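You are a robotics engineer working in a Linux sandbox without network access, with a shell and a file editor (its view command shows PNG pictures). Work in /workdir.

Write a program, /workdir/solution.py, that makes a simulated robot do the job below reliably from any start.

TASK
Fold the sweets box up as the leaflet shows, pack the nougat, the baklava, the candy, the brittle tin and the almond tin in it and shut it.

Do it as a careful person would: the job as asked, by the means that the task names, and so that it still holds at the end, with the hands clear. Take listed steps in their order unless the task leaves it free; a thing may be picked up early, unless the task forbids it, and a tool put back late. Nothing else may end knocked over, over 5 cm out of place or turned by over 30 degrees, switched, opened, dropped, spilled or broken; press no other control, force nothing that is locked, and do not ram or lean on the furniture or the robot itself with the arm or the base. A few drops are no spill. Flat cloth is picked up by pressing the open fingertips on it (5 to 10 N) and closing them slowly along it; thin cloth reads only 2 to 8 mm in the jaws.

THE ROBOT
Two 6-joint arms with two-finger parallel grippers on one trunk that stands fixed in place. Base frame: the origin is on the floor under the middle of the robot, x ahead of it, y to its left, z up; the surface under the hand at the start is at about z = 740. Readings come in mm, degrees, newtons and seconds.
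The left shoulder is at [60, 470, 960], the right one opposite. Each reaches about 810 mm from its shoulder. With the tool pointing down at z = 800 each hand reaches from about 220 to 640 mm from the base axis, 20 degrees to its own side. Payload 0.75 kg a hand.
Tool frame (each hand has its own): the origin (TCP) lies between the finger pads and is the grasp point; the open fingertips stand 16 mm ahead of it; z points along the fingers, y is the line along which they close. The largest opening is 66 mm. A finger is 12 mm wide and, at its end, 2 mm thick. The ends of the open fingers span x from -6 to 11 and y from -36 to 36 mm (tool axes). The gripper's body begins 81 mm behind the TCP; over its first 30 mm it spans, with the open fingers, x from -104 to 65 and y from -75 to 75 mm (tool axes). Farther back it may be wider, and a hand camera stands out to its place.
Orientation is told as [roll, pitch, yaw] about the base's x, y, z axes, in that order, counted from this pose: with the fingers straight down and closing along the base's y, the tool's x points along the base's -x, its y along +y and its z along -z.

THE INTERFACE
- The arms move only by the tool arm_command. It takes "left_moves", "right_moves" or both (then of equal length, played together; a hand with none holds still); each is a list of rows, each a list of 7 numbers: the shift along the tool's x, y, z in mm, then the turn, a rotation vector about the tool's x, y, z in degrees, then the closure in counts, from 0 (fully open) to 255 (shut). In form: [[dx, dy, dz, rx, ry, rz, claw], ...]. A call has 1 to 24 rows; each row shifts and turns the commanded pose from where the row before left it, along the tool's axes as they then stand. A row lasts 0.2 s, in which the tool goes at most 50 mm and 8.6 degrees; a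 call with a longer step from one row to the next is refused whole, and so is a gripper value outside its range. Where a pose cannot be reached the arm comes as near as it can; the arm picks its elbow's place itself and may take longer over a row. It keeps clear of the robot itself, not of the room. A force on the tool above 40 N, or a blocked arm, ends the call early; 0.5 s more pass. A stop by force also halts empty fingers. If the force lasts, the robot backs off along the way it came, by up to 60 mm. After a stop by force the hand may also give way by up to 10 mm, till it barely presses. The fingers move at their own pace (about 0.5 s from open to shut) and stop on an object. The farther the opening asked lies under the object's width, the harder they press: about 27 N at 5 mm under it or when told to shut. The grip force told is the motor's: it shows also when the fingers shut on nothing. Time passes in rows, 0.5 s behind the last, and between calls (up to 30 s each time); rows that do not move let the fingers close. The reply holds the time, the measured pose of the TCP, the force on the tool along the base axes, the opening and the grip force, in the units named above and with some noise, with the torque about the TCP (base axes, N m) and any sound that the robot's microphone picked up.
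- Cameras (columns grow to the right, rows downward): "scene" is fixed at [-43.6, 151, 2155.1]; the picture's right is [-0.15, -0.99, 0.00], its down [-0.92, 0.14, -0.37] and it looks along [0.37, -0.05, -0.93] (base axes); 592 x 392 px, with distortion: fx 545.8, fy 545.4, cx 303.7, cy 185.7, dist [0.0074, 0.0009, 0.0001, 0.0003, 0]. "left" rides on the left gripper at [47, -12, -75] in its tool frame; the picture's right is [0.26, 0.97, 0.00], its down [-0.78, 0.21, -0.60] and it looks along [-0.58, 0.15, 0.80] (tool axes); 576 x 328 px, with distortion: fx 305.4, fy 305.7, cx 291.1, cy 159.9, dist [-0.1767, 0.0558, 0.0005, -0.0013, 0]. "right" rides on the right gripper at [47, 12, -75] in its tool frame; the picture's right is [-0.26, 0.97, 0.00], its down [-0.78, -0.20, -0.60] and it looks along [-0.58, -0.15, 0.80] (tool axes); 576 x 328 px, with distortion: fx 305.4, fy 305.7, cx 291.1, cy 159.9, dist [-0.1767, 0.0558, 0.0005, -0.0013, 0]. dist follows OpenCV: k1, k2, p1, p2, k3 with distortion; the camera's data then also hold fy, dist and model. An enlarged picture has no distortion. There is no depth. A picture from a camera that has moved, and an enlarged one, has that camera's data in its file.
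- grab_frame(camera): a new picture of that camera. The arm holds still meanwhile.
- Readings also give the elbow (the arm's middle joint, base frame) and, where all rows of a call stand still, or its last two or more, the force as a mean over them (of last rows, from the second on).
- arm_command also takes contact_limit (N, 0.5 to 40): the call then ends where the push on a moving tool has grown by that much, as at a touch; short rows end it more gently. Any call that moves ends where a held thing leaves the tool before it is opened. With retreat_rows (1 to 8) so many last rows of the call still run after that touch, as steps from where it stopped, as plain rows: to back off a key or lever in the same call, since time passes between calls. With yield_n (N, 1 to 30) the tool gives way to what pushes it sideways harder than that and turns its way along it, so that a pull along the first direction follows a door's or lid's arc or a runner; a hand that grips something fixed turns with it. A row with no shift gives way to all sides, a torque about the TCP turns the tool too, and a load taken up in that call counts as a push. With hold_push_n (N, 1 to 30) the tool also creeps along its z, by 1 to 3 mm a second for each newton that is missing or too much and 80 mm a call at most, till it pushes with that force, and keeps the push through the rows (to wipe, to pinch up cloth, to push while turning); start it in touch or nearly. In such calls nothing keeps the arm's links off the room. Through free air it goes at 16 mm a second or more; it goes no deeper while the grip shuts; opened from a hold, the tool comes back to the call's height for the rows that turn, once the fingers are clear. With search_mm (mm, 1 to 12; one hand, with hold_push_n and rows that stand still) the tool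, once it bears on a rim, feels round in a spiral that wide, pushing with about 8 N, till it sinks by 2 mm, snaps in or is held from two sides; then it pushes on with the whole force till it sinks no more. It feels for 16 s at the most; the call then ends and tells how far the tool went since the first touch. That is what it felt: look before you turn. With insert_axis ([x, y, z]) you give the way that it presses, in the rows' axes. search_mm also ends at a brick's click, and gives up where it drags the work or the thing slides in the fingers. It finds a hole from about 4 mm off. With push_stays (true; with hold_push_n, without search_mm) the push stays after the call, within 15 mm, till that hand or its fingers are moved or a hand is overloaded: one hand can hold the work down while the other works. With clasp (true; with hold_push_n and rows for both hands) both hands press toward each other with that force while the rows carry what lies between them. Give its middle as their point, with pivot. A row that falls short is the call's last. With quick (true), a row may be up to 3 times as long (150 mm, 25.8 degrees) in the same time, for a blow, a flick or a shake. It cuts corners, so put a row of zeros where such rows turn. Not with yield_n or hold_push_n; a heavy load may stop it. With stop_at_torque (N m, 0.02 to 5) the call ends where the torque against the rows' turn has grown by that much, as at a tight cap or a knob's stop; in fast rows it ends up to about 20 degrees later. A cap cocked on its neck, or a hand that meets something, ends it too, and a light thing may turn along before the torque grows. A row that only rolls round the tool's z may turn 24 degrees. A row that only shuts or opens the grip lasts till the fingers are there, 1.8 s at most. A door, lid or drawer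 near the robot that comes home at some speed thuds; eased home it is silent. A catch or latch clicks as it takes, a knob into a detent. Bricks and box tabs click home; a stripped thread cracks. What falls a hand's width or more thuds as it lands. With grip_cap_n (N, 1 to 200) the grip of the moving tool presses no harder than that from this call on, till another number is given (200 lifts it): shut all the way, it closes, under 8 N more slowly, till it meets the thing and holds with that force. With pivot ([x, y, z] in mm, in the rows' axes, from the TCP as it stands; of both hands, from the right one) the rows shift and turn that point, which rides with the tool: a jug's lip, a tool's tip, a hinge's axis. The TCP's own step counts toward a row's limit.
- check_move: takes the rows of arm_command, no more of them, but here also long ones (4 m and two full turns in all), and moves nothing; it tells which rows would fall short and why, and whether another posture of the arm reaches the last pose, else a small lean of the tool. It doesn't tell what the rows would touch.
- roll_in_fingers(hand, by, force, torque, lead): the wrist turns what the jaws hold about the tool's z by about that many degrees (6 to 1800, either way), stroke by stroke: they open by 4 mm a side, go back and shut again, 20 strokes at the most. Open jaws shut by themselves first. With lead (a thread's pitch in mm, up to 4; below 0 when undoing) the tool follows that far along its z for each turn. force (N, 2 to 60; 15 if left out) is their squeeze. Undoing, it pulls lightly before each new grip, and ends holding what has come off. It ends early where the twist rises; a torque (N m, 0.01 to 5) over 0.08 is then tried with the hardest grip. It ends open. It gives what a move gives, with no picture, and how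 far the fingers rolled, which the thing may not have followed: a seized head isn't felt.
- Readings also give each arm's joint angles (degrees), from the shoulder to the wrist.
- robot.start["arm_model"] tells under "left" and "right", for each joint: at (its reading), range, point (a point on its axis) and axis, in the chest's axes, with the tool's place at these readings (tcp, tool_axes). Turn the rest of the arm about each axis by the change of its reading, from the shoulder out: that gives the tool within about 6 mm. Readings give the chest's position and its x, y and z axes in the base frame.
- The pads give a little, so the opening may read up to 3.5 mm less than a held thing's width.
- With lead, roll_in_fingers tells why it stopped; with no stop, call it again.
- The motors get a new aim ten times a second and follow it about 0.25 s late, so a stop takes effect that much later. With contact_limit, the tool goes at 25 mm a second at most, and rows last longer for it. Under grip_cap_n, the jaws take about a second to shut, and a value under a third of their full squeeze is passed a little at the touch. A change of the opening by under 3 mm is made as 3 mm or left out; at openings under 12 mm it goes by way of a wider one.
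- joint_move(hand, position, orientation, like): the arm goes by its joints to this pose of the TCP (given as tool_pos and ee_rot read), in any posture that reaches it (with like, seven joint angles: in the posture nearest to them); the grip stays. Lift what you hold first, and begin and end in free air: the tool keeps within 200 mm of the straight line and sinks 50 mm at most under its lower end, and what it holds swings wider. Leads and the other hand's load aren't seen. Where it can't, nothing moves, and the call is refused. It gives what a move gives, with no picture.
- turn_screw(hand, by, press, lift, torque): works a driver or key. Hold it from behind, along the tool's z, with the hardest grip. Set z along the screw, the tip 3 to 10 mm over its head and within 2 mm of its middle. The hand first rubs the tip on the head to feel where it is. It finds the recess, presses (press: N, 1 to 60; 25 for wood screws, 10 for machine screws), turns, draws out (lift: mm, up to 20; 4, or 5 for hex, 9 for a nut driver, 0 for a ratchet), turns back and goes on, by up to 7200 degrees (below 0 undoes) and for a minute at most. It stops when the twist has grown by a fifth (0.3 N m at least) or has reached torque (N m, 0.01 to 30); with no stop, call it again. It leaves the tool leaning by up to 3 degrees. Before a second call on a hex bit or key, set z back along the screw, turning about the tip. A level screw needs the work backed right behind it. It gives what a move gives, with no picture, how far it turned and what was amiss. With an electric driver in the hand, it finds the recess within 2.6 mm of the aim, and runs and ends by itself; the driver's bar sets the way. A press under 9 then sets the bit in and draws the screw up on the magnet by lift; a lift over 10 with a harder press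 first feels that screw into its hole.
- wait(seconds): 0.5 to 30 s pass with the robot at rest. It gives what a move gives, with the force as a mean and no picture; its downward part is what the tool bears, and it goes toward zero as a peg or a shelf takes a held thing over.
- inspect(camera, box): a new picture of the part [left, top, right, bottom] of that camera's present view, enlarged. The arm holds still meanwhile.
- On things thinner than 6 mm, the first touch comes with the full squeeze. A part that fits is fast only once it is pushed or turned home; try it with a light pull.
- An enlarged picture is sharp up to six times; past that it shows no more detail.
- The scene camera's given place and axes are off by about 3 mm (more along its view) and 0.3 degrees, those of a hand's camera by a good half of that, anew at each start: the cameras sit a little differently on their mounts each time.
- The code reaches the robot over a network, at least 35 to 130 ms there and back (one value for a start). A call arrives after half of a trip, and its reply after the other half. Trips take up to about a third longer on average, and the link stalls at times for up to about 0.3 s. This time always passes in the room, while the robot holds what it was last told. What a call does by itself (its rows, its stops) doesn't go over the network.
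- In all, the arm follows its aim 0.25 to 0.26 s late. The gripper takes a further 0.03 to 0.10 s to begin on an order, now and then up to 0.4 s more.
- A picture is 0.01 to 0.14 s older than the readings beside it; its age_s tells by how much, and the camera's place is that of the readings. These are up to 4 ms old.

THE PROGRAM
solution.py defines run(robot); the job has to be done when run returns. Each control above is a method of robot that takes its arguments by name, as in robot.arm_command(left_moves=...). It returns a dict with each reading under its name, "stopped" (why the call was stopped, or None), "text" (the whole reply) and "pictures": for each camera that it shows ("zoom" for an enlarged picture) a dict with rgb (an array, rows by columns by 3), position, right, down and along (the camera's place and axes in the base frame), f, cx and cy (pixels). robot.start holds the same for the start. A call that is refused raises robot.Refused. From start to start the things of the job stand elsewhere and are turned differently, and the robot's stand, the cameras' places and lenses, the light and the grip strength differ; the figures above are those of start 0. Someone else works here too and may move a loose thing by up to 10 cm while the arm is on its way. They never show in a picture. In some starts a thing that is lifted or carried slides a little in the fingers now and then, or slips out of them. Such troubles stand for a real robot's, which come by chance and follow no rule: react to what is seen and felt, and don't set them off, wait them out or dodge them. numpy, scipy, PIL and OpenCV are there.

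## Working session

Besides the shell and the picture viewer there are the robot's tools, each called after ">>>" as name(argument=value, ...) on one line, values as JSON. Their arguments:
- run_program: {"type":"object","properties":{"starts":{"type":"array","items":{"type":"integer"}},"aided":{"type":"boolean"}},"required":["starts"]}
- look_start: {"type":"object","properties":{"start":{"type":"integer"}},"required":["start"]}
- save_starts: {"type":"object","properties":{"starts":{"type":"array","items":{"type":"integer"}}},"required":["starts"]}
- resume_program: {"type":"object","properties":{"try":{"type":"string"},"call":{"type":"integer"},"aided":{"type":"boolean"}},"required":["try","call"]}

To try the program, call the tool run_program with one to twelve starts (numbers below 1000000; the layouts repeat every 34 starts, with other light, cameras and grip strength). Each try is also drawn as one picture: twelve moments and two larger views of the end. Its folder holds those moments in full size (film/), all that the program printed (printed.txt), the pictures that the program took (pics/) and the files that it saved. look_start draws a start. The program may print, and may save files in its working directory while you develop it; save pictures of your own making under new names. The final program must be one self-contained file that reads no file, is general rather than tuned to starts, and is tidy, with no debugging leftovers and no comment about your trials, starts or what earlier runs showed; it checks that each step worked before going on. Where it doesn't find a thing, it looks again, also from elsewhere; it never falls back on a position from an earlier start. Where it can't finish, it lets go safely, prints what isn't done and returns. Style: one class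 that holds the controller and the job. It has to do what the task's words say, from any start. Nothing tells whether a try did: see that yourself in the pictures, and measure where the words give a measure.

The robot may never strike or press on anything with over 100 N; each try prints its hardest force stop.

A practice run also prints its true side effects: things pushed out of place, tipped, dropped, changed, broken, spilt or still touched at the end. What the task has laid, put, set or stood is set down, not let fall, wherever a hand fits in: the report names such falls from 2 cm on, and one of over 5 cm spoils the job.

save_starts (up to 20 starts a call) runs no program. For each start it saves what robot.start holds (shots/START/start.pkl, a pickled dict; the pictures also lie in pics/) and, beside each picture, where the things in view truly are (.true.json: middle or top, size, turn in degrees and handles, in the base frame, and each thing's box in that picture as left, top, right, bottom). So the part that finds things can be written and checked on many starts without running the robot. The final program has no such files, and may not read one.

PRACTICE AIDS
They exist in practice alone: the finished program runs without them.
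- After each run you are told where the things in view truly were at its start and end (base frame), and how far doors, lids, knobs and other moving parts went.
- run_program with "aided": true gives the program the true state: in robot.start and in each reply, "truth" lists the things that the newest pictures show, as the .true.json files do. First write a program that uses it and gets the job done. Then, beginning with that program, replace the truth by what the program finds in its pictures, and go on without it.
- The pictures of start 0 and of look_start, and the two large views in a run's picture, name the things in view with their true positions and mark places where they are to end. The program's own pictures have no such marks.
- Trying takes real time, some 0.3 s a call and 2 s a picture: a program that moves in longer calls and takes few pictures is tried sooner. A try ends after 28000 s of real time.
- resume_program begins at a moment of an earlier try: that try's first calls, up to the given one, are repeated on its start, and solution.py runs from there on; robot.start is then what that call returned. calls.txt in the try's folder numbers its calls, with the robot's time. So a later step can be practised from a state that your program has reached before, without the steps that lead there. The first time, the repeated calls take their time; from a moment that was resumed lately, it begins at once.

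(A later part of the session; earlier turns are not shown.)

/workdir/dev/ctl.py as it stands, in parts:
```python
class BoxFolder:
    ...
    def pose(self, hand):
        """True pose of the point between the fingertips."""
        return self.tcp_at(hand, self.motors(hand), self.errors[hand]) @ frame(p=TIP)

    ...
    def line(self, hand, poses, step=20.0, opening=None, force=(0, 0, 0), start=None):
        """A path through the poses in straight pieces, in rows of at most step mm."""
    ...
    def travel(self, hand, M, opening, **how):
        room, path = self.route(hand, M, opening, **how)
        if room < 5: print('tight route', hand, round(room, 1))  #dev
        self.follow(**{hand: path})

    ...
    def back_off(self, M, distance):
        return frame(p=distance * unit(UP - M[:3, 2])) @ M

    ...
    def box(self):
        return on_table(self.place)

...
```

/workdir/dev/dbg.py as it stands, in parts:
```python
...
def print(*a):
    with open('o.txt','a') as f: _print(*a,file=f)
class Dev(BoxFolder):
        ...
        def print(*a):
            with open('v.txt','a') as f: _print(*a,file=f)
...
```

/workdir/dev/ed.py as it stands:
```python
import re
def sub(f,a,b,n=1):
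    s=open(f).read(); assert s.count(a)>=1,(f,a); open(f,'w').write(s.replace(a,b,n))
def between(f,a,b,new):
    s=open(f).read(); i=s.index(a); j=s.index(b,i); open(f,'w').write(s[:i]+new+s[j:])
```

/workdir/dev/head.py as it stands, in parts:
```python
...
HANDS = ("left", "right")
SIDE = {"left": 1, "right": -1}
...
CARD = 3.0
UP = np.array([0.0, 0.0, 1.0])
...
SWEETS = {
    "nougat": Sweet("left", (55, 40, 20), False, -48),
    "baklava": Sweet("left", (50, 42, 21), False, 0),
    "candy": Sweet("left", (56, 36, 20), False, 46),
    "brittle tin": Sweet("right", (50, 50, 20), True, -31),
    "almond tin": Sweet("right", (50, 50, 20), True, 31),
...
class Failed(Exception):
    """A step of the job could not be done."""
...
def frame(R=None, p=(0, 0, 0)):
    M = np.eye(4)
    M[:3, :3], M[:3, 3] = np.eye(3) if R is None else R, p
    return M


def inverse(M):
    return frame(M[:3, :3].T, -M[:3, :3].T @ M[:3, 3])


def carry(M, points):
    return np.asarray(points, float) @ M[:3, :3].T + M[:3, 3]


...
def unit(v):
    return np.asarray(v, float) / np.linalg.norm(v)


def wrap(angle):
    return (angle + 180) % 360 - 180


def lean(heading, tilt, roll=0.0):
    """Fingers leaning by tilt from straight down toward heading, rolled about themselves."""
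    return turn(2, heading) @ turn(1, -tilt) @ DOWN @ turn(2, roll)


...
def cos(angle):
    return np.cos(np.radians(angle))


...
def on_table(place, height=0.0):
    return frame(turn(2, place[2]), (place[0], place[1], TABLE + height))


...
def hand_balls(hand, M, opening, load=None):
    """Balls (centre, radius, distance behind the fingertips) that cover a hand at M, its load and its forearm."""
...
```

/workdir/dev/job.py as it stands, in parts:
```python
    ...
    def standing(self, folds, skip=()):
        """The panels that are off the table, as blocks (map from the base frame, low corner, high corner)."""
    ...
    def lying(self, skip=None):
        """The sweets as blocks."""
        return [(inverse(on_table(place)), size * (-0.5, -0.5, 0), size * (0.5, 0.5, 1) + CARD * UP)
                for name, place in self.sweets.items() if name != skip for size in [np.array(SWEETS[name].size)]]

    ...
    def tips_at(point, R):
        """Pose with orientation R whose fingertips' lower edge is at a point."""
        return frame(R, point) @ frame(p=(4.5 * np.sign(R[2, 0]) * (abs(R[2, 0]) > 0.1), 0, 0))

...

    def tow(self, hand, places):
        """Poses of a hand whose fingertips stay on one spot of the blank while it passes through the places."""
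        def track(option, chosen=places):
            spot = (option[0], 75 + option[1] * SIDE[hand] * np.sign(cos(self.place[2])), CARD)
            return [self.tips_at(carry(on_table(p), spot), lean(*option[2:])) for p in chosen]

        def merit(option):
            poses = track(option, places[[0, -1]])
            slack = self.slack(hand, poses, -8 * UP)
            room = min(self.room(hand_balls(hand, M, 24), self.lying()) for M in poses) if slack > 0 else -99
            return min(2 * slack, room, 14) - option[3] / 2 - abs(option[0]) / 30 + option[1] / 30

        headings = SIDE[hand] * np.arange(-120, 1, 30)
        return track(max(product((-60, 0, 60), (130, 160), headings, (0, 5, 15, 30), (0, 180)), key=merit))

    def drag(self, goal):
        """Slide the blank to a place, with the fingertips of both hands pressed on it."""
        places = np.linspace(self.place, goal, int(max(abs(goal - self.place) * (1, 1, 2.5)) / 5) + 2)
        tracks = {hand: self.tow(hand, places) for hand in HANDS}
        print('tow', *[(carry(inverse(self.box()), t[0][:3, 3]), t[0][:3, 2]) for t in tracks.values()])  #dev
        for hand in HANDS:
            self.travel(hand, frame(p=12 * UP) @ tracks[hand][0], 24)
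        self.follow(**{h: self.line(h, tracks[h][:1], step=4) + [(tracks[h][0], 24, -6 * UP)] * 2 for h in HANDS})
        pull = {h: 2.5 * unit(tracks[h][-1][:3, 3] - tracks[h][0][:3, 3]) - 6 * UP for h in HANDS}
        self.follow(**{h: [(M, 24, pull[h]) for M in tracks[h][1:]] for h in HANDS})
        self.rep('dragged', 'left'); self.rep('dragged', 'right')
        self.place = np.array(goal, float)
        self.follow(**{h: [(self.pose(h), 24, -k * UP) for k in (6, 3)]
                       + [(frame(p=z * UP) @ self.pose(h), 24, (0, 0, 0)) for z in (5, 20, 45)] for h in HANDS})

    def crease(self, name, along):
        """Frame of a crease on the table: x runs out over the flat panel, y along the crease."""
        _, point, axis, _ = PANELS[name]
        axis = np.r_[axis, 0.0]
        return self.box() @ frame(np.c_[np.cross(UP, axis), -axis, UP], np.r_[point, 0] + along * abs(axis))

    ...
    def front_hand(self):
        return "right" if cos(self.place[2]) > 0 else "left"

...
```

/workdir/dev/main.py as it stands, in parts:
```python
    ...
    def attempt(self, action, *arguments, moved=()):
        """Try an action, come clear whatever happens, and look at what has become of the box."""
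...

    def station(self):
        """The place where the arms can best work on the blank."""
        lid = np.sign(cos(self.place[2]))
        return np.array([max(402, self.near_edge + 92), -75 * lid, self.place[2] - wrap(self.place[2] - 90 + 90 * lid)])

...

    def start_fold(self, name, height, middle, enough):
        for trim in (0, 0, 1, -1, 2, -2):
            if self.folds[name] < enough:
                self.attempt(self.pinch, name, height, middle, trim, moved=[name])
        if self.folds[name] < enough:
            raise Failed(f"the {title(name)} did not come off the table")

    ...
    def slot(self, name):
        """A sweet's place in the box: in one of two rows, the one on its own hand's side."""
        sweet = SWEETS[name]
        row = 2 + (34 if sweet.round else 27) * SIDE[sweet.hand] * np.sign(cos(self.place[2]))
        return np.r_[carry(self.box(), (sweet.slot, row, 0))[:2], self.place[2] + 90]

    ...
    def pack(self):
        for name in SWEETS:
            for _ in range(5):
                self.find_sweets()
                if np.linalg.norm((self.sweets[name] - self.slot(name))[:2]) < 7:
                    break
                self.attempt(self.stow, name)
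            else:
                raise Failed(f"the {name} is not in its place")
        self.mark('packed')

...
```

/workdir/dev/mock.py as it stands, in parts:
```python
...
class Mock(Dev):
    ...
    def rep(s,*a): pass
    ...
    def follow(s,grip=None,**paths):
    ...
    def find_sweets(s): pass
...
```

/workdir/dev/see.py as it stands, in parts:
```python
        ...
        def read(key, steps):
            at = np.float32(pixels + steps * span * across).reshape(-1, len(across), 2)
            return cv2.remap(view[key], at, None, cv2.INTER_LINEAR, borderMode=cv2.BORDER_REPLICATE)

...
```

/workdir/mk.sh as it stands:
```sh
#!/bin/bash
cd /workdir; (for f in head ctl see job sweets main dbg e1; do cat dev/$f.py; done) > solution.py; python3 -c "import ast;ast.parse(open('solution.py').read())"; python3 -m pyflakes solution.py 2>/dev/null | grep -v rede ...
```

```bash
cd /workdir; cat > /tmp/p.py <<'E'
exec(open('dev/ed.py').read())
between('dev/job.py','    def tow(self','    def crease(self','''    def tow(self, hand, places):
        """Poses of a hand whose fingertips stay on one spot of the card while it passes through the places."""
        things = self.lying() + self.standing(self.folds)

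        def track(option, chosen=places):
            return [self.tips_at(carry(on_table(p), (*option[:2], CARD)), lean(*option[2:])) for p in chosen]

        def merit(option):
            poses = track(option, places[[0, -1]])
            slack = self.slack(hand, poses, -8 * UP)
            room = self.room(hand_balls(hand, poses[0], 40), things) if slack > 0 else -99
            return min(2 * slack, room, 14) - option[3] / 2 - abs(option[0]) / 30 + abs(option[1] - 75) / 30

        spots = (-85, -55, -30) if hand == self.front_hand() else (205, 235)
        return track(max(product((-50, -20, 0, 20, 50), spots, SIDE[hand] * np.arange(-120, 1, 30), (0, 5, 15, 30),
                                 (0, 180)), key=merit))

    def drag(self, goal):
        """Slide the box to a place, with fingertips pressed on its floor and, while that lies flat, on its lid."""
        places = np.linspace(self.place, goal, int(max(abs(goal - self.place) * (1, 1, 2.5)) / 5) + 2)
        hands = HANDS if self.folds["back"] + self.folds["lid"] < 10 else [self.front_hand()]
        tracks = {hand: self.tow(hand, places) for hand in hands}
        print('tow', *[(carry(inverse(self.box()), t[0][:3, 3]), t[0][:3, 2]) for t in tracks.values()])  #dev
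        for hand in hands:
            self.travel(hand, self.back_off(tracks[hand][0], 65), 40)
        self.follow(**{h: self.line(h, [frame(p=10 * UP) @ tracks[h][0]], step=12) for h in hands})
        self.follow(**{h: self.line(h, tracks[h][:1], step=4) + [(tracks[h][0], 40, -6 * UP)] * 2 for h in hands})
        pull = {h: 2.5 * unit(tracks[h][-1][:3, 3] - tracks[h][0][:3, 3]) - 6 * UP for h in hands}
        self.follow(**{h: [(M, 40, pull[h]) for M in tracks[h][1:]] for h in hands})
        for h in hands: self.rep('dragged', h)  #dev
        self.place = np.array(goal, float)
        self.follow(**{h: [(self.pose(h), 40, -k * UP) for k in (6, 3)]
                       + [(frame(p=z * UP) @ self.pose(h), 40, (0, 0, 0)) for z in (5, 20, 45, 70)] for h in hands})

''')
between('dev/main.py','    def station(self):','    def start_fold(','''    def station(self, middle):
        """The place, square between the arms, that has the box's y = middle in front of the trunk."""
        lid = np.sign(cos(self.place[2]))
        x = max(402 if middle else 385, self.near_edge + 92)
        return np.array([x, -middle * lid, self.place[2] - wrap(self.place[2] - 90 + 90 * lid)])

    def make_room(self):
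        """Move the sweets out of the way and slide the blank square between the arms."""
        self.find_sweets()
        for _ in range(12):
            station = self.station(75)
            zone = self.zone(np.linspace(self.place, station, 5))
            near = [n for n, p in self.sweets.items() if cv2.pointPolygonTest(zone, tuple(p[:2]), True) > -68]
            if near:
                self.attempt(self.set_aside, near[0], zone)
                self.find_sweets()
            elif (abs(self.place - station) > (6, 14, 4)).any():
                self.attempt(self.drag, station)
            else:
                return
        raise Failed("the blank could not be slid into place")

    def centre_box(self):
        for _ in range(3):
            if (abs(self.place - self.station(0)) > (14, 18, 180)).any():
                self.attempt(self.drag, np.r_[self.station(0)[:2], self.place[2]])

''')
sub('dev/main.py','''        for name in SWEETS:
            for _ in range(5):
''','''        for name in SWEETS:
            for _ in range(5):
                self.centre_box()
''')
E
python3 /tmp/p.py; ./mk.sh; (timeout 500 python3 dev/mock.py 11,320 3 > /tmp/o0.txt 2>&1 &) ; timeout 500 python3 dev/mock.py 14 18,320 2>&1 | grep -v '^plan [lrf]\|^pinch' | cut -c1-120; sleep 8; grep -v '^plan [lrf]\|^pinch' /tmp/o0.txt | cut -c1-120
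```

```text
== 14 [405.  50. 173.] 270.0
transfer brittle tin 21.0 [ 0.  0. -1.] [ 0.  0. -1.]
tow (array([  0., -85.,   3.]), array([ 0.,  0., -1.])) (array([  0., 235.,   3.]), array([ 0.,  0., -1.]))
presser 11.6 [ 0.4  0.4 -0.8]
plan back 12.1 [12.1  0. ] right [ 0.   0.5 -0.9] [18.   4.4] [ 1.5 14.1  4.2] [-0.1 -0.2 -1. ] 66.0
plan back 17.8 [18.  0.] right [ 0.   0.7 -0.7] [17.8 -1. ] [ -1.5 -75.9  54.7] [ 0.1 -0.2 -1. ] 0
tow (array([  0., -85.,   3.]), array([ 0.,  0., -1.]))
transfer nougat 4.7 [ 0.  0. -1.] [ 0.  0. -1.]
transfer baklava 6.3 [ 0.3 -0.1 -1. ] [ 0.3 -0.  -1. ]
transfer candy 3.6 [ 0.  0. -1.] [ 0.  0. -1.]
transfer brittle tin 16.0 [ 0.  0. -1.] [ 0.  0. -1.]
transfer almond tin 16.7 [ 0.  0. -1.] [ 0.  0. -1.]
plan back 12.9 [18.  0.] right [ 0.   0.7 -0.7] [12.9 -3. ] [  0.  -76.8  56.7] [ 0.  -0.7 -0.7] 0
The box is folded, packed and shut.
rows 3532 cpu 33
== 18 [324.  38. 141.] 320
transfer candy 20.2 [ 0.  0. -1.] [ 0.  0. -1.]
tow (array([  0., -85.,   3.]), array([ 0.,  0., -1.])) (array([-50., 235.,   3.]), array([ 0.,  0., -1.]))
presser 11.6 [ 0.4  0.4 -0.8]
plan back 12.8 [12.8  0. ] right [ 0.   0.5 -0.9] [18.   4.4] [ 1.5 14.1  4.2] [-0.1 -0.2 -1. ] 66.0
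plan back 17.8 [18.  0.] right [ 0.   0.7 -0.7] [17.8 -1. ] [ -1.5 -75.9  54.7] [ 0.1 -0.2 -1. ] 0
tow (array([  0., -85.,   3.]), array([ 0.,  0., -1.]))
transfer nougat 19.2 [-0.1 -0.1 -1. ] [ 0.   0.2 -1. ]
transfer nougat 2.2 [ 0.2 -0.  -1. ] [ 0.2 -0.  -1. ]
transfer baklava 7.7 [ 0.2  0.1 -1. ] [ 0.2 -0.  -1. ]
transfer candy 3.6 [ 0.  0. -1.] [ 0.  0. -1.]
transfer brittle tin 15.3 [-0.2  0.1 -1. ] [ 0.   0.2 -1. ]
transfer almond tin 16.7 [ 0.  0. -1.] [ 0.  0. -1.]
plan back 12.9 [18.  0.] right [ 0.   0.7 -0.7] [12.9 -3. ] [  0.  -76.8  56.7] [ 0.  -0.7 -0.7] 0
The box is folded, packed and shut.
rows 3626 cpu 32
== 11 [406.   5.   2.] 320
transfer almond tin 21.0 [ 0.  0. -1.] [ 0.  0. -1.]
tow (array([  0., 235.,   3.]), array([ 0.,  0., -1.])) (array([  0., -85.,   3.]), array([ 0.,  0., -1.]))
presser 11.6 [ 0.4 -0.4 -0.8]
plan back 12.8 [12.8  0. ] left [ 0.  -0.5 -0.9] [18.   4.4] [-1.5 14.1  4.2] [-0.1  0.2 -1. ] 66.0
plan back 17.8 [18.  0.] left [ 0.  -0.7 -0.7] [17.8 -1. ] [  1.5 -75.9  54.7] [ 0.1  0.2 -1. ] 0
tow (array([  0., -85.,   3.]), array([ 0.,  0., -1.]))
transfer nougat 12.1 [-0.1 -0.1 -1. ] [-0.2  0.  -1. ]
transfer baklava 17.2 [ 0.  0. -1.] [ 0.  0. -1.]
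transfer candy 12.2 [ 0.3  0.  -1. ] [ 0.3 -0.  -1. ]
transfer brittle tin 10.1 [ 0.3  0.2 -1. ] [ 0.   0.3 -1. ]
transfer almond tin 12.4 [ 0.  0. -1.] [ 0.  0. -1.]
plan back 12.9 [18.  0.] left [ 0.  -0.7 -0.7] [12.9 -3. ] [  0.  -76.8  56.7] [ 0.   0.7 -0.7] 0
The box is folded, packed and shut.
rows 3592 cpu 34
== 3 [ 423. -103.   21.] 288.0
tow (array([  0., 235.,   3.]), array([ 0.,  0., -1.])) (array([  0., -85.,   3.]), array([ 0.,  0., -1.]))
presser 11.6 [ 0.4 -0.4 -0.8]
plan back 12.1 [12.1  0. ] left [ 0.  -0.5 -0.9] [18.   4.4] [-1.5 14.1  4.2] [-0.1  0.2 -1. ] 66.0
plan back 17.8 [18.  0.] left [ 0.  -0.7 -0.7] [17.8 -1. ] [  1.5 -75.9  54.7] [ 0.1  0.2 -1. ] 0
tow (array([  0., -85.,   3.]), array([ 0.,  0., -1.]))
transfer nougat 12.1 [-0.  -0.2 -1. ] [-0.2  0.  -1. ]
transfer baklava 16.3 [ 0.  0. -1.] [ 0.  0. -1.]
transfer candy 12.2 [ 0.2  0.2 -1. ] [ 0.3 -0.  -1. ]
transfer brittle tin 16.1 [ 0.  0. -1.] [ 0.  0. -1.]
transfer almond tin 15.2 [ 0.  0. -1.] [ 0.  0. -1.]
plan back 12.9 [18.  0.] left [ 0.  -0.7 -0.7] [12.9 -3. ] [  0.  -76.8  56.7] [ 0.   0.7 -0.7] 0
The box is folded, packed and shut.
rows 3456 cpu 32
```

```bash
cd /workdir; cat > /tmp/p.py <<'E'
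exec(open('dev/ed.py').read())
sub('dev/job.py','spots = (-85, -55, -30) if hand == self.front_hand() else (205, 235)','''front = (-85, -55) if self.folds["front ear", 1] < 20 else (-25, -10)
        spots = front if hand == self.front_hand() else (205, 235)''')
sub('dev/main.py','2 + (34 if sweet.round else 27)','2.5 + (37.5 if sweet.round else 23.5)')
E
python3 /tmp/p.py; ./mk.sh
```

```text
(no output)
```

>>> run_program(starts=[0,7,14,18,11], aided=true)

```text
start 0: the program ran to its end; ended at 746 s after 446 calls; force stops 0; side effects: none; picture: runs/053_start0/film.png
truly, at the start (base frame, mm): sweets box middle [482.0, -75.0, 741.0], turned 25.0 degrees; nougat middle [338.0, 371.0, 750.0], turned -142.0 degrees; sweets box inside top [481.0, -74.0, 743.0], turned 25.0 degrees; baklava middle [515.0, 290.0, 750.0], turned 128.0 degrees; candy middle [539.0, 509.0, 750.0], turned 62.0 degrees; brittle tin middle [419.0, -350.0, 750.0], turned 176.0 degrees; almond tin middle [504.0, -422.0, 750.0], turned 51.0 degrees; sweets box lid middle [391.0, 118.0, 741.0], turned to 0.0 degrees (shut 90.0, open 0.0); sweets box left lid wing middle [300.0, 78.0, 741.0], turned to 0.0 degrees (shut 90.0, open 0.0); sweets box lid flap middle [348.0, 207.0, 741.0], turned to 0.0 degrees (shut 90.0, open 0.0); sweets box right lid wing middle [479.0, 163.0, 741.0], turned to 0.0 degrees (shut 90.0, open 0.0); sweets box back wall middle [435.0, 24.0, 741.0], turned to -0.0 degrees (shut 90.0, open 0.0); sweets box left back ear middle [337.0, -24.0, 741.0], turned to 0.0 degrees (shut 90.0, open 0.0); sweets box left side middle [383.0, -122.0, 741.0], turned to 0.0 degrees (shut 90.0, open 0.0); sweets box right back ear middle [534.0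, 70.0, 741.0], turned to 0.0 degrees (shut 90.0, open 0.0); sweets box left front ear middle [431.0, -221.0, 741.0], turned to -0.0 degrees (shut 90.0, open 0.0)
truly, at the end (base frame, mm): sweets box middle [426.0, -72.0, 743.0], turned 1.0 degrees; nougat middle [338.0, 371.0, 750.0], turned -142.0 degrees; sweets box inside top [426.0, -70.0, 744.0], turned 1.0 degrees; baklava middle [452.0, 352.0, 750.0], turned 90.0 degrees; candy middle [539.0, 509.0, 750.0], turned 62.0 degrees; almond tin middle [504.0, -422.0, 750.0], turned 51.0 degrees; sweets box wall top middle [427.0, -152.0, 794.0], turned to 78.0 degrees (shut 90.0, open 0.0); sweets box front wall middle [427.0, -156.0, 768.0], turned to 89.5 degrees (shut 90.0, open 0.0); sweets box inner wall middle [427.0, -149.0, 770.0], turned to 101.0 degrees (shut 90.0, open 0.0); sweets box left lid wing middle [324.0, 144.0, 742.0], turned to 0.2 degrees (shut 90.0, open 0.0); sweets box lid middle [423.0, 142.0, 742.0], turned to 0.1 degrees (shut 90.0, open 0.0); sweets box lid flap middle [421.0, 241.0, 742.0], turned to 0.1 degrees (shut 90.0, open 0.0); sweets box left back ear middle [333.0, 35.0, 766.0], turned to -12.9 degrees (shut 90.0, open 0.0); sweets box left side middle [341.0, -73.0, 767.0], turned to 88.8 degrees (shut 90.0, open 0.0); sweets box right front ear middle [539.0, -166.0, 765.0], turned to -56.9 degrees (shut 90.0, open 0.0); sweets box back wall middle [424.0, 38.0, 742.0], turned to 0.3 degrees (shut 90.0, open 0.0)
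truly, parts that move: sweets box lid turns from 90 (shut) to 0 (open) degrees: 0 at the start, 0 to 0.1 on the way, 0.1 at the end; sweets box left lid wing turns from 90 (shut) to 0 (open) degrees: 0 at the start, 0 to 0.3 on the way, 0.2 at the end; sweets box lid flap turns from 90 (shut) to 0 (open) degrees: 0 at the start, 0 to 0.1 on the way, 0.1 at the end; sweets box right lid wing turns from 90 (shut) to 0 (open) degrees: 0 at the start, 0 to 0.2 on the way, 0.2 at the end; sweets box back wall turns from 90 (shut) to 0 (open) degrees: -0 at the start, -0.9 to 0.3 on the way, 0.3 at the end; sweets box left back ear turns from 90 (shut) to 0 (open) degrees: 0 at the start, -27.9 to 0.1 on the way, -12.9 at the end; sweets box left side turns from 90 (shut) to 0 (open) degrees: 0 at the start, 0 to 146.3 on the way, 88.8 at the end; sweets box right back ear turns from 90 (shut) to 0 (open) degrees: 0 at the start, -76.1 to 0 on the way, -42.5 at the end

start 7: the program ran to its end; ended at 771 s after 468 calls; force stops 0; side effects: none; picture: runs/053_start7/film.png
truly, at the start (base frame, mm): sweets box middle [457.0, -113.0, 741.0], turned 36.0 degrees; nougat middle [585.0, 304.0, 750.0], turned 9.0 degrees; sweets box inside top [456.0, -111.0, 743.0], turned 36.0 degrees; baklava middle [565.0, 401.0, 750.0], turned 62.0 degrees; candy middle [440.0, 248.0, 750.0], turned 5.0 degrees; brittle tin middle [571.0, -394.0, 750.0], turned -145.0 degrees; almond tin middle [340.0, -349.0, 750.0], turned -32.0 degrees; sweets box left back ear middle [305.0, -89.0, 741.0], turned to 0.0 degrees (shut 90.0, open 0.0); sweets box left side middle [369.0, -177.0, 741.0], turned to 0.0 degrees (shut 90.0, open 0.0); sweets box back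 wall middle [392.0, -24.0, 741.0], turned to -0.0 degrees (shut 90.0, open 0.0); sweets box lid flap middle [272.0, 140.0, 741.0], turned to 0.0 degrees (shut 90.0, open 0.0); sweets box lid middle [331.0, 60.0, 741.0], turned to -0.0 degrees (shut 90.0, open 0.0); sweets box left lid wing middle [249.0, 4.0, 741.0], turned to 0.0 degrees (shut 90.0, open 0.0); sweets box right lid wing middle [409.0, 121.0, 741.0], turned to 0.0 degrees (shut 90.0, open 0.0); sweets box left front ear middle [434.0, -266.0, 741.0], turned to -0.0 degrees (shut 90.0, open 0.0); sweets box front wall middle [522.0, -201.0, 741.0], turned to -0.0 degrees (shut 90.0, open 0.0)
truly, at the end (base frame, mm): sweets box middle [357.0, -189.0, 745.0], turned 41.0 degrees; nougat middle [585.0, 304.0, 750.0], turned 9.0 degrees; sweets box inside top [355.0, -188.0, 746.0], turned 41.0 degrees; baklava middle [565.0, 401.0, 750.0], turned 62.0 degrees; candy middle [448.0, 350.0, 750.0], turned -90.0 degrees; brittle tin middle [571.0, -394.0, 750.0], turned -145.0 degrees; almond tin middle [340.0, -349.0, 750.0], turned -32.0 degrees; sweets box inner wall middle [419.0, -263.0, 802.0], turned to 71.3 degrees (shut 90.0, open 0.0); sweets box wall top middle [433.0, -278.0, 786.0], turned to 28.3 degrees (shut 90.0, open 0.0); sweets box left front ear middle [369.0, -290.0, 769.0], turned to 85.0 degrees (shut 90.0, open 0.0); sweets box left side middle [292.0, -246.0, 767.0], turned to 87.3 degrees (shut 90.0, open 0.0); sweets box front wall middle [422.0, -265.0, 764.0], turned to 50.2 degrees (shut 90.0, open 0.0); sweets box right side middle [420.0, -134.0, 773.0], turned to 87.8 degrees (shut 90.0, open 0.0); sweets box left back ear middle [215.0, -170.0, 766.0], turned to -15.6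 degrees (shut 90.0, open 0.0); sweets box right lid wing middle [288.0, 38.0, 743.0], turned to 0.4 degrees (shut 90.0, open 0.0); sweets box right back ear middle [365.0, -45.0, 773.0], turned to -38.0 degrees (shut 90.0, open 0.0)
truly, parts that move: sweets box left back ear turns from 90 (shut) to 0 (open) degrees: 0 at the start, -33 to 0.2 on the way, -15.6 at the end; sweets box left side turns from 90 (shut) to 0 (open) degrees: 0 at the start, 0 to 147.9 on the way, 87.3 at the end; sweets box back wall turns from 90 (shut) to 0 (open) degrees: -0 at the start, -3.3 to 0.8 on the way, -3.3 at the end; sweets box lid flap turns from 90 (shut) to 0 (open) degrees: 0 at the start, 0 to 0.2 on the way, 0.1 at the end; sweets box lid turns from 90 (shut) to 0 (open) degrees: -0 at the start, -0.1 to -0 on the way, -0 at the end; sweets box left lid wing turns from 90 (shut) to 0 (open) degrees: 0 at the start, 0 to 0.2 on the way, 0.2 at the end; sweets box right lid wing turns from 90 (shut) to 0 (open) degrees: 0 at the start, 0 to 0.4 on the way, 0.4 at the end; sweets box left front ear turns from 90 (shut) to 0 (open) degrees: -0 at the start, -33.1 to 140.3 on the way, 85 at the end

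start 14: the program ran to its end; ended at 337 s after 217 calls; force stops 0; side effects: none; picture: runs/053_start14/film.png
truly, at the start (base frame, mm): sweets box middle [405.0, 50.0, 741.0], turned 173.0 degrees; nougat middle [522.0, 362.0, 750.0], turned 110.0 degrees; sweets box inside top [405.0, 48.0, 743.0], turned 173.0 degrees; baklava middle [693.0, 388.0, 750.0], turned -102.0 degrees; candy middle [303.0, 342.0, 750.0], turned 28.0 degrees; brittle tin middle [460.0, -336.0, 750.0], turned -134.0 degrees; almond tin middle [566.0, -322.0, 750.0], turned -179.0 degrees; sweets box right back ear middle [283.0, -45.0, 741.0], turned to 0.0 degrees (shut 90.0, open 0.0); sweets box right lid wing middle [280.0, -153.0, 741.0], turned to 0.0 degrees (shut 90.0, open 0.0); sweets box right front ear middle [310.0, 172.0, 741.0], turned to -0.0 degrees (shut 90.0, open 0.0); sweets box back wall middle [391.0, -59.0, 741.0], turned to -0.0 degrees (shut 90.0, open 0.0); sweets box lid middle [379.0, -162.0, 741.0], turned to 0.0 degrees (shut 90.0, open 0.0); sweets box front wall middle [418.0, 158.0, 741.0], turned to -0.0 degrees (shut 90.0, open 0.0); sweets box wall top middle [422.0, 186.0, 741.0], turned to -0.0 degrees (shut 90.0, open 0.0); sweets box right side middle [296.0, 63.0, 741.0], turned to 0.0 degrees (shut 90.0, open 0.0); sweets box inner wall middle [425.0, 214.0, 741.0], turned to 0.0 degrees (shut 90.0, open 0.0)
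truly, at the end (base frame, mm): sweets box middle [429.0, 68.0, 741.0], turned 177.0 degrees; nougat middle [522.0, 362.0, 750.0], turned 110.0 degrees; sweets box inside top [429.0, 66.0, 743.0], turned 177.0 degrees; baklava middle [693.0, 388.0, 750.0], turned -102.0 degrees; candy middle [303.0, 342.0, 750.0], turned 28.0 degrees; brittle tin middle [448.0, -374.0, 750.0], turned -134.0 degrees; almond tin middle [566.0, -322.0, 750.0], turned -179.0 degrees; sweets box right front ear middle [340.0, 181.0, 766.0], turned to -18.5 degrees (shut 90.0, open 0.0); sweets box right lid wing middle [320.0, -144.0, 742.0], turned to 0.2 degrees (shut 90.0, open 0.0); sweets box lid middle [419.0, -145.0, 741.0], turned to 0.0 degrees (shut 90.0, open 0.0); sweets box inner wall middle [436.0, 233.0, 742.0], turned to -0.0 degrees (shut 90.0, open 0.0); sweets box wall top middle [435.0, 205.0, 742.0], turned to -0.0 degrees (shut 90.0, open 0.0); sweets box lid flap middle [415.0, -244.0, 742.0], turned to 0.2 degrees (shut 90.0, open 0.0); sweets box front wall middle [434.0, 177.0, 742.0], turned to 0.1 degrees (shut 90.0, open 0.0); sweets box right back ear middle [330.0, -35.0, 766.0], turned to -18.5 degrees (shut 90.0, open 0.0); sweets box right side middle [344.0, 72.0, 767.0], turned to 88.6 degrees (shut 90.0, open 0.0)
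truly, parts that move: sweets box right back ear turns from 90 (shut) to 0 (open) degrees: 0 at the start, -37.6 to 0 on the way, -18.5 at the end; sweets box right lid wing turns from 90 (shut) to 0 (open) degrees: 0 at the start, 0 to 0.2 on the way, 0.2 at the end; sweets box right front ear turns from 90 (shut) to 0 (open) degrees: -0 at the start, -37.6 to 0.1 on the way, -18.5 at the end; sweets box back wall turns from 90 (shut) to 0 (open) degrees: -0 at the start, -0 to 0.2 on the way, -0 at the end; sweets box lid turns from 90 (shut) to 0 (open) degrees: 0 at the start, 0 to 0 on the way, 0 at the end; sweets box front wall turns from 90 (shut) to 0 (open) degrees: -0 at the start, -0 to 0.4 on the way, 0.1 at the end; sweets box wall top turns from 90 (shut) to 0 (open) degrees: -0 at the start, -0 to 0.1 on the way, -0 at the end; sweets box right side turns from 90 (shut) to 0 (open) degrees: 0 at the start, 0 to 149 on the way, 88.6 at the end

start 18: the program ran to its end; ended at 880 s after 510 calls; force stops 2, the hardest at 41 N; side effects: none; picture: runs/053_start18/film.png
truly, at the start (base frame, mm): sweets box middle [324.0, 38.0, 741.0], turned 141.0 degrees; nougat middle [288.0, 317.0, 750.0], turned 46.0 degrees; sweets box inside top [323.0, 36.0, 743.0], turned 141.0 degrees; baklava middle [639.0, 360.0, 750.0], turned 114.0 degrees; candy middle [442.0, 332.0, 750.0], turned 8.0 degrees; brittle tin middle [257.0, -348.0, 750.0], turned 90.0 degrees; almond tin middle [534.0, -456.0, 750.0], turned 179.0 degrees; sweets box left back ear middle [341.0, -115.0, 741.0], turned to 0.0 degrees (shut 90.0, open 0.0); sweets box left lid wing middle [265.0, -193.0, 741.0], turned to 0.0 degrees (shut 90.0, open 0.0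); sweets box back wall middle [255.0, -48.0, 741.0], turned to -0.0 degrees (shut 90.0, open 0.0); sweets box left side middle [409.0, -31.0, 741.0], turned to -0.0 degrees (shut 90.0, open 0.0); sweets box lid middle [190.0, -129.0, 741.0], turned to -0.0 degrees (shut 90.0, open 0.0); sweets box right front ear middle [307.0, 192.0, 741.0], turned to -0.0 degrees (shut 90.0, open 0.0); sweets box inner wall middle [427.0, 167.0, 741.0], turned to -0.0 degrees (shut 90.0, open 0.0); sweets box right back ear middle [171.0, 21.0, 741.0], turned to 0.0 degrees (shut 90.0, open 0.0); sweets box wall top middle [410.0, 145.0, 741.0], turned to -0.0 degrees (shut 90.0, open 0.0)
truly, at the end (base frame, mm): sweets box middle [373.0, 9.0, 741.0], turned 179.0 degrees; nougat middle [372.0, 399.0, 750.0], turned -90.0 degrees; sweets box inside top [373.0, 7.0, 743.0], turned 179.0 degrees; baklava middle [639.0, 360.0, 750.0], turned 114.0 degrees; candy middle [473.0, 376.0, 750.0], turned -90.0 degrees; brittle tin middle [257.0, -348.0, 750.0], turned 90.0 degrees; almond tin middle [534.0, -456.0, 750.0], turned 179.0 degrees; sweets box inner wall middle [375.0, 109.0, 791.0], turned to 74.2 degrees (shut 90.0, open 0.0); sweets box wall top middle [376.0, 131.0, 778.0], turned to 41.2 degrees (shut 90.0, open 0.0); sweets box right front ear middle [319.0, 93.0, 768.0], turned to 85.0 degrees (shut 90.0, open 0.0); sweets box front wall middle [375.0, 112.0, 758.0], turned to 41.5 degrees (shut 90.0, open 0.0); sweets box lid middle [369.0, -204.0, 741.0], turned to -0.0 degrees (shut 90.0, open 0.0); sweets box lid flap middle [368.0, -304.0, 742.0], turned to 0.2 degrees (shut 90.0, open 0.0); sweets box right lid wing middle [271.0, -206.0, 742.0], turned to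 0.4 degrees (shut 90.0, open 0.0); sweets box left front ear middle [481.0, 110.0, 764.0], turned to -38.7 degrees (shut 90.0, open 0.0); sweets box right back ear middle [280.0, -97.0, 766.0], turned to -14.1 degrees (shut 90.0, open 0.0)
truly, parts that move: sweets box left back ear turns from 90 (shut) to 0 (open) degrees: 0 at the start, -74.1 to 0.1 on the way, -41.2 at the end; sweets box left lid wing turns from 90 (shut) to 0 (open) degrees: 0 at the start, 0 to 0.2 on the way, 0.2 at the end; sweets box back wall turns from 90 (shut) to 0 (open) degrees: -0 at the start, -0.6 to 0.7 on the way, -0 at the end; sweets box left side turns from 90 (shut) to 0 (open) degrees: -0 at the start, -0 to 159.5 on the way, 82.7 at the end; sweets box lid turns from 90 (shut) to 0 (open) degrees: -0 at the start, -0.1 to -0 on the way, -0 at the end; sweets box right front ear turns from 90 (shut) to 0 (open) degrees: -0 at the start, -30.1 to 142.9 on the way, 85 at the end; sweets box inner wall turns from 90 (shut) to 0 (open) degrees: -0 at the start, -0.2 to 137.3 on the way, 74.2 at the end; sweets box right back ear turns from 90 (shut) to 0 (open) degrees: 0 at the start, -30.1 to 0.1 on the way, -14.1 at the end

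start 11: the program ran to its end; ended at 715 s after 415 calls; force stops 0; side effects: gift box left back ear is still touched; picture: runs/053_start11/film.png
truly, at the start (base frame, mm): sweets box middle [406.0, 5.0, 741.0], turned 2.0 degrees; nougat middle [379.0, 410.0, 750.0], turned -50.0 degrees; sweets box inside top [406.0, 7.0, 743.0], turned 2.0 degrees; baklava middle [578.0, 377.0, 750.0], turned 137.0 degrees; candy middle [650.0, 348.0, 750.0], turned -89.0 degrees; brittle tin middle [679.0, -324.0, 750.0], turned 46.0 degrees; almond tin middle [353.0, -310.0, 750.0], turned 44.0 degrees; sweets box left front ear middle [301.0, -109.0, 741.0], turned to -0.0 degrees (shut 90.0, open 0.0); sweets box front wall middle [410.0, -104.0, 741.0], turned to -0.0 degrees (shut 90.0, open 0.0); sweets box left side middle [297.0, 1.0, 741.0], turned to 0.0 degrees (shut 90.0, open 0.0); sweets box wall top middle [411.0, -132.0, 741.0], turned to -0.0 degrees (shut 90.0, open 0.0); sweets box inner wall middle [412.0, -160.0, 741.0], turned to -0.0 degrees (shut 90.0, open 0.0); sweets box right front ear middle [519.0, -101.0, 741.0], turned to -0.0 degrees (shut 90.0, open 0.0); sweets box left back ear middle [293.0, 110.0, 741.0], turned to 0.0 degrees (shut 90.0, open 0.0); sweets box right side middle [515.0, 9.0, 741.0], turned to 0.0 degrees (shut 90.0, open 0.0); sweets box back wall middle [402.0, 114.0, 741.0], turned to -0.0 degrees (shut 90.0, open 0.0)
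truly, at the end (base frame, mm): sweets box middle [328.0, -186.0, 755.0], turned 37.0 degrees; nougat middle [379.0, 410.0, 750.0], turned -50.0 degrees; sweets box inside top [327.0, -185.0, 756.0], turned 37.0 degrees; baklava middle [578.0, 377.0, 750.0], turned 137.0 degrees; candy middle [650.0, 348.0, 750.0], turned -89.0 degrees; brittle tin middle [679.0, -324.0, 750.0], turned 46.0 degrees; almond tin middle [425.0, -374.0, 750.0], turned 30.0 degrees; sweets box inner wall middle [373.0, -265.0, 821.0], turned to 72.4 degrees (shut 90.0, open 0.0); sweets box wall top middle [388.0, -281.0, 808.0], turned to 25.2 degrees (shut 90.0, open 0.0); sweets box front wall middle [383.0, -267.0, 784.0], turned to 51.4 degrees (shut 90.0, open 0.0); sweets box left front ear middle [328.0, -287.0, 780.0], turned to 85.3 degrees (shut 90.0, open 0.0); sweets box right front ear middle [470.0, -205.0, 803.0], turned to -43.2 degrees (shut 90.0, open 0.0); sweets box right side middle [393.0, -134.0, 794.0], turned to 79.4 degrees (shut 90.0, open 0.0); sweets box left side middle [256.0, -238.0, 765.0], turned to 86.4 degrees (shut 90.0, open 0.0); sweets box right lid wing middle [280.0, 46.0, 744.0], turned to 0.6 degrees (shut 90.0, open 0.0); sweets box right back ear middle [349.0, -42.0, 783.0], turned to -42.4 degrees (shut 90.0, open 0.0)
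truly, parts that move: sweets box left front ear turns from 90 (shut) to 0 (open) degrees: -0 at the start, -52.1 to 143.5 on the way, 85.3 at the end; sweets box front wall turns from 90 (shut) to 0 (open) degrees: -0 at the start, -0.2 to 90.6 on the way, 51.4 at the end; sweets box left side turns from 90 (shut) to 0 (open) degrees: 0 at the start, 0 to 152.8 on the way, 86.4 at the end; sweets box wall top turns from 90 (shut) to 0 (open) degrees: -0 at the start, -0 to 52.1 on the way, 25.2 at the end; sweets box inner wall turns from 90 (shut) to 0 (open) degrees: -0 at the start, -0 to 133.9 on the way, 72.4 at the end; sweets box right front ear turns from 90 (shut) to 0 (open) degrees: -0 at the start, -76.4 to 0.1 on the way, -43.2 at the end; sweets box left back ear turns from 90 (shut) to 0 (open) degrees: 0 at the start, -52 to 0.4 on the way, -23.8 at the end; sweets box right side turns from 90 (shut) to 0 (open) degrees: 0 at the start, 0 to 160.2 on the way, 79.4 at the end
```

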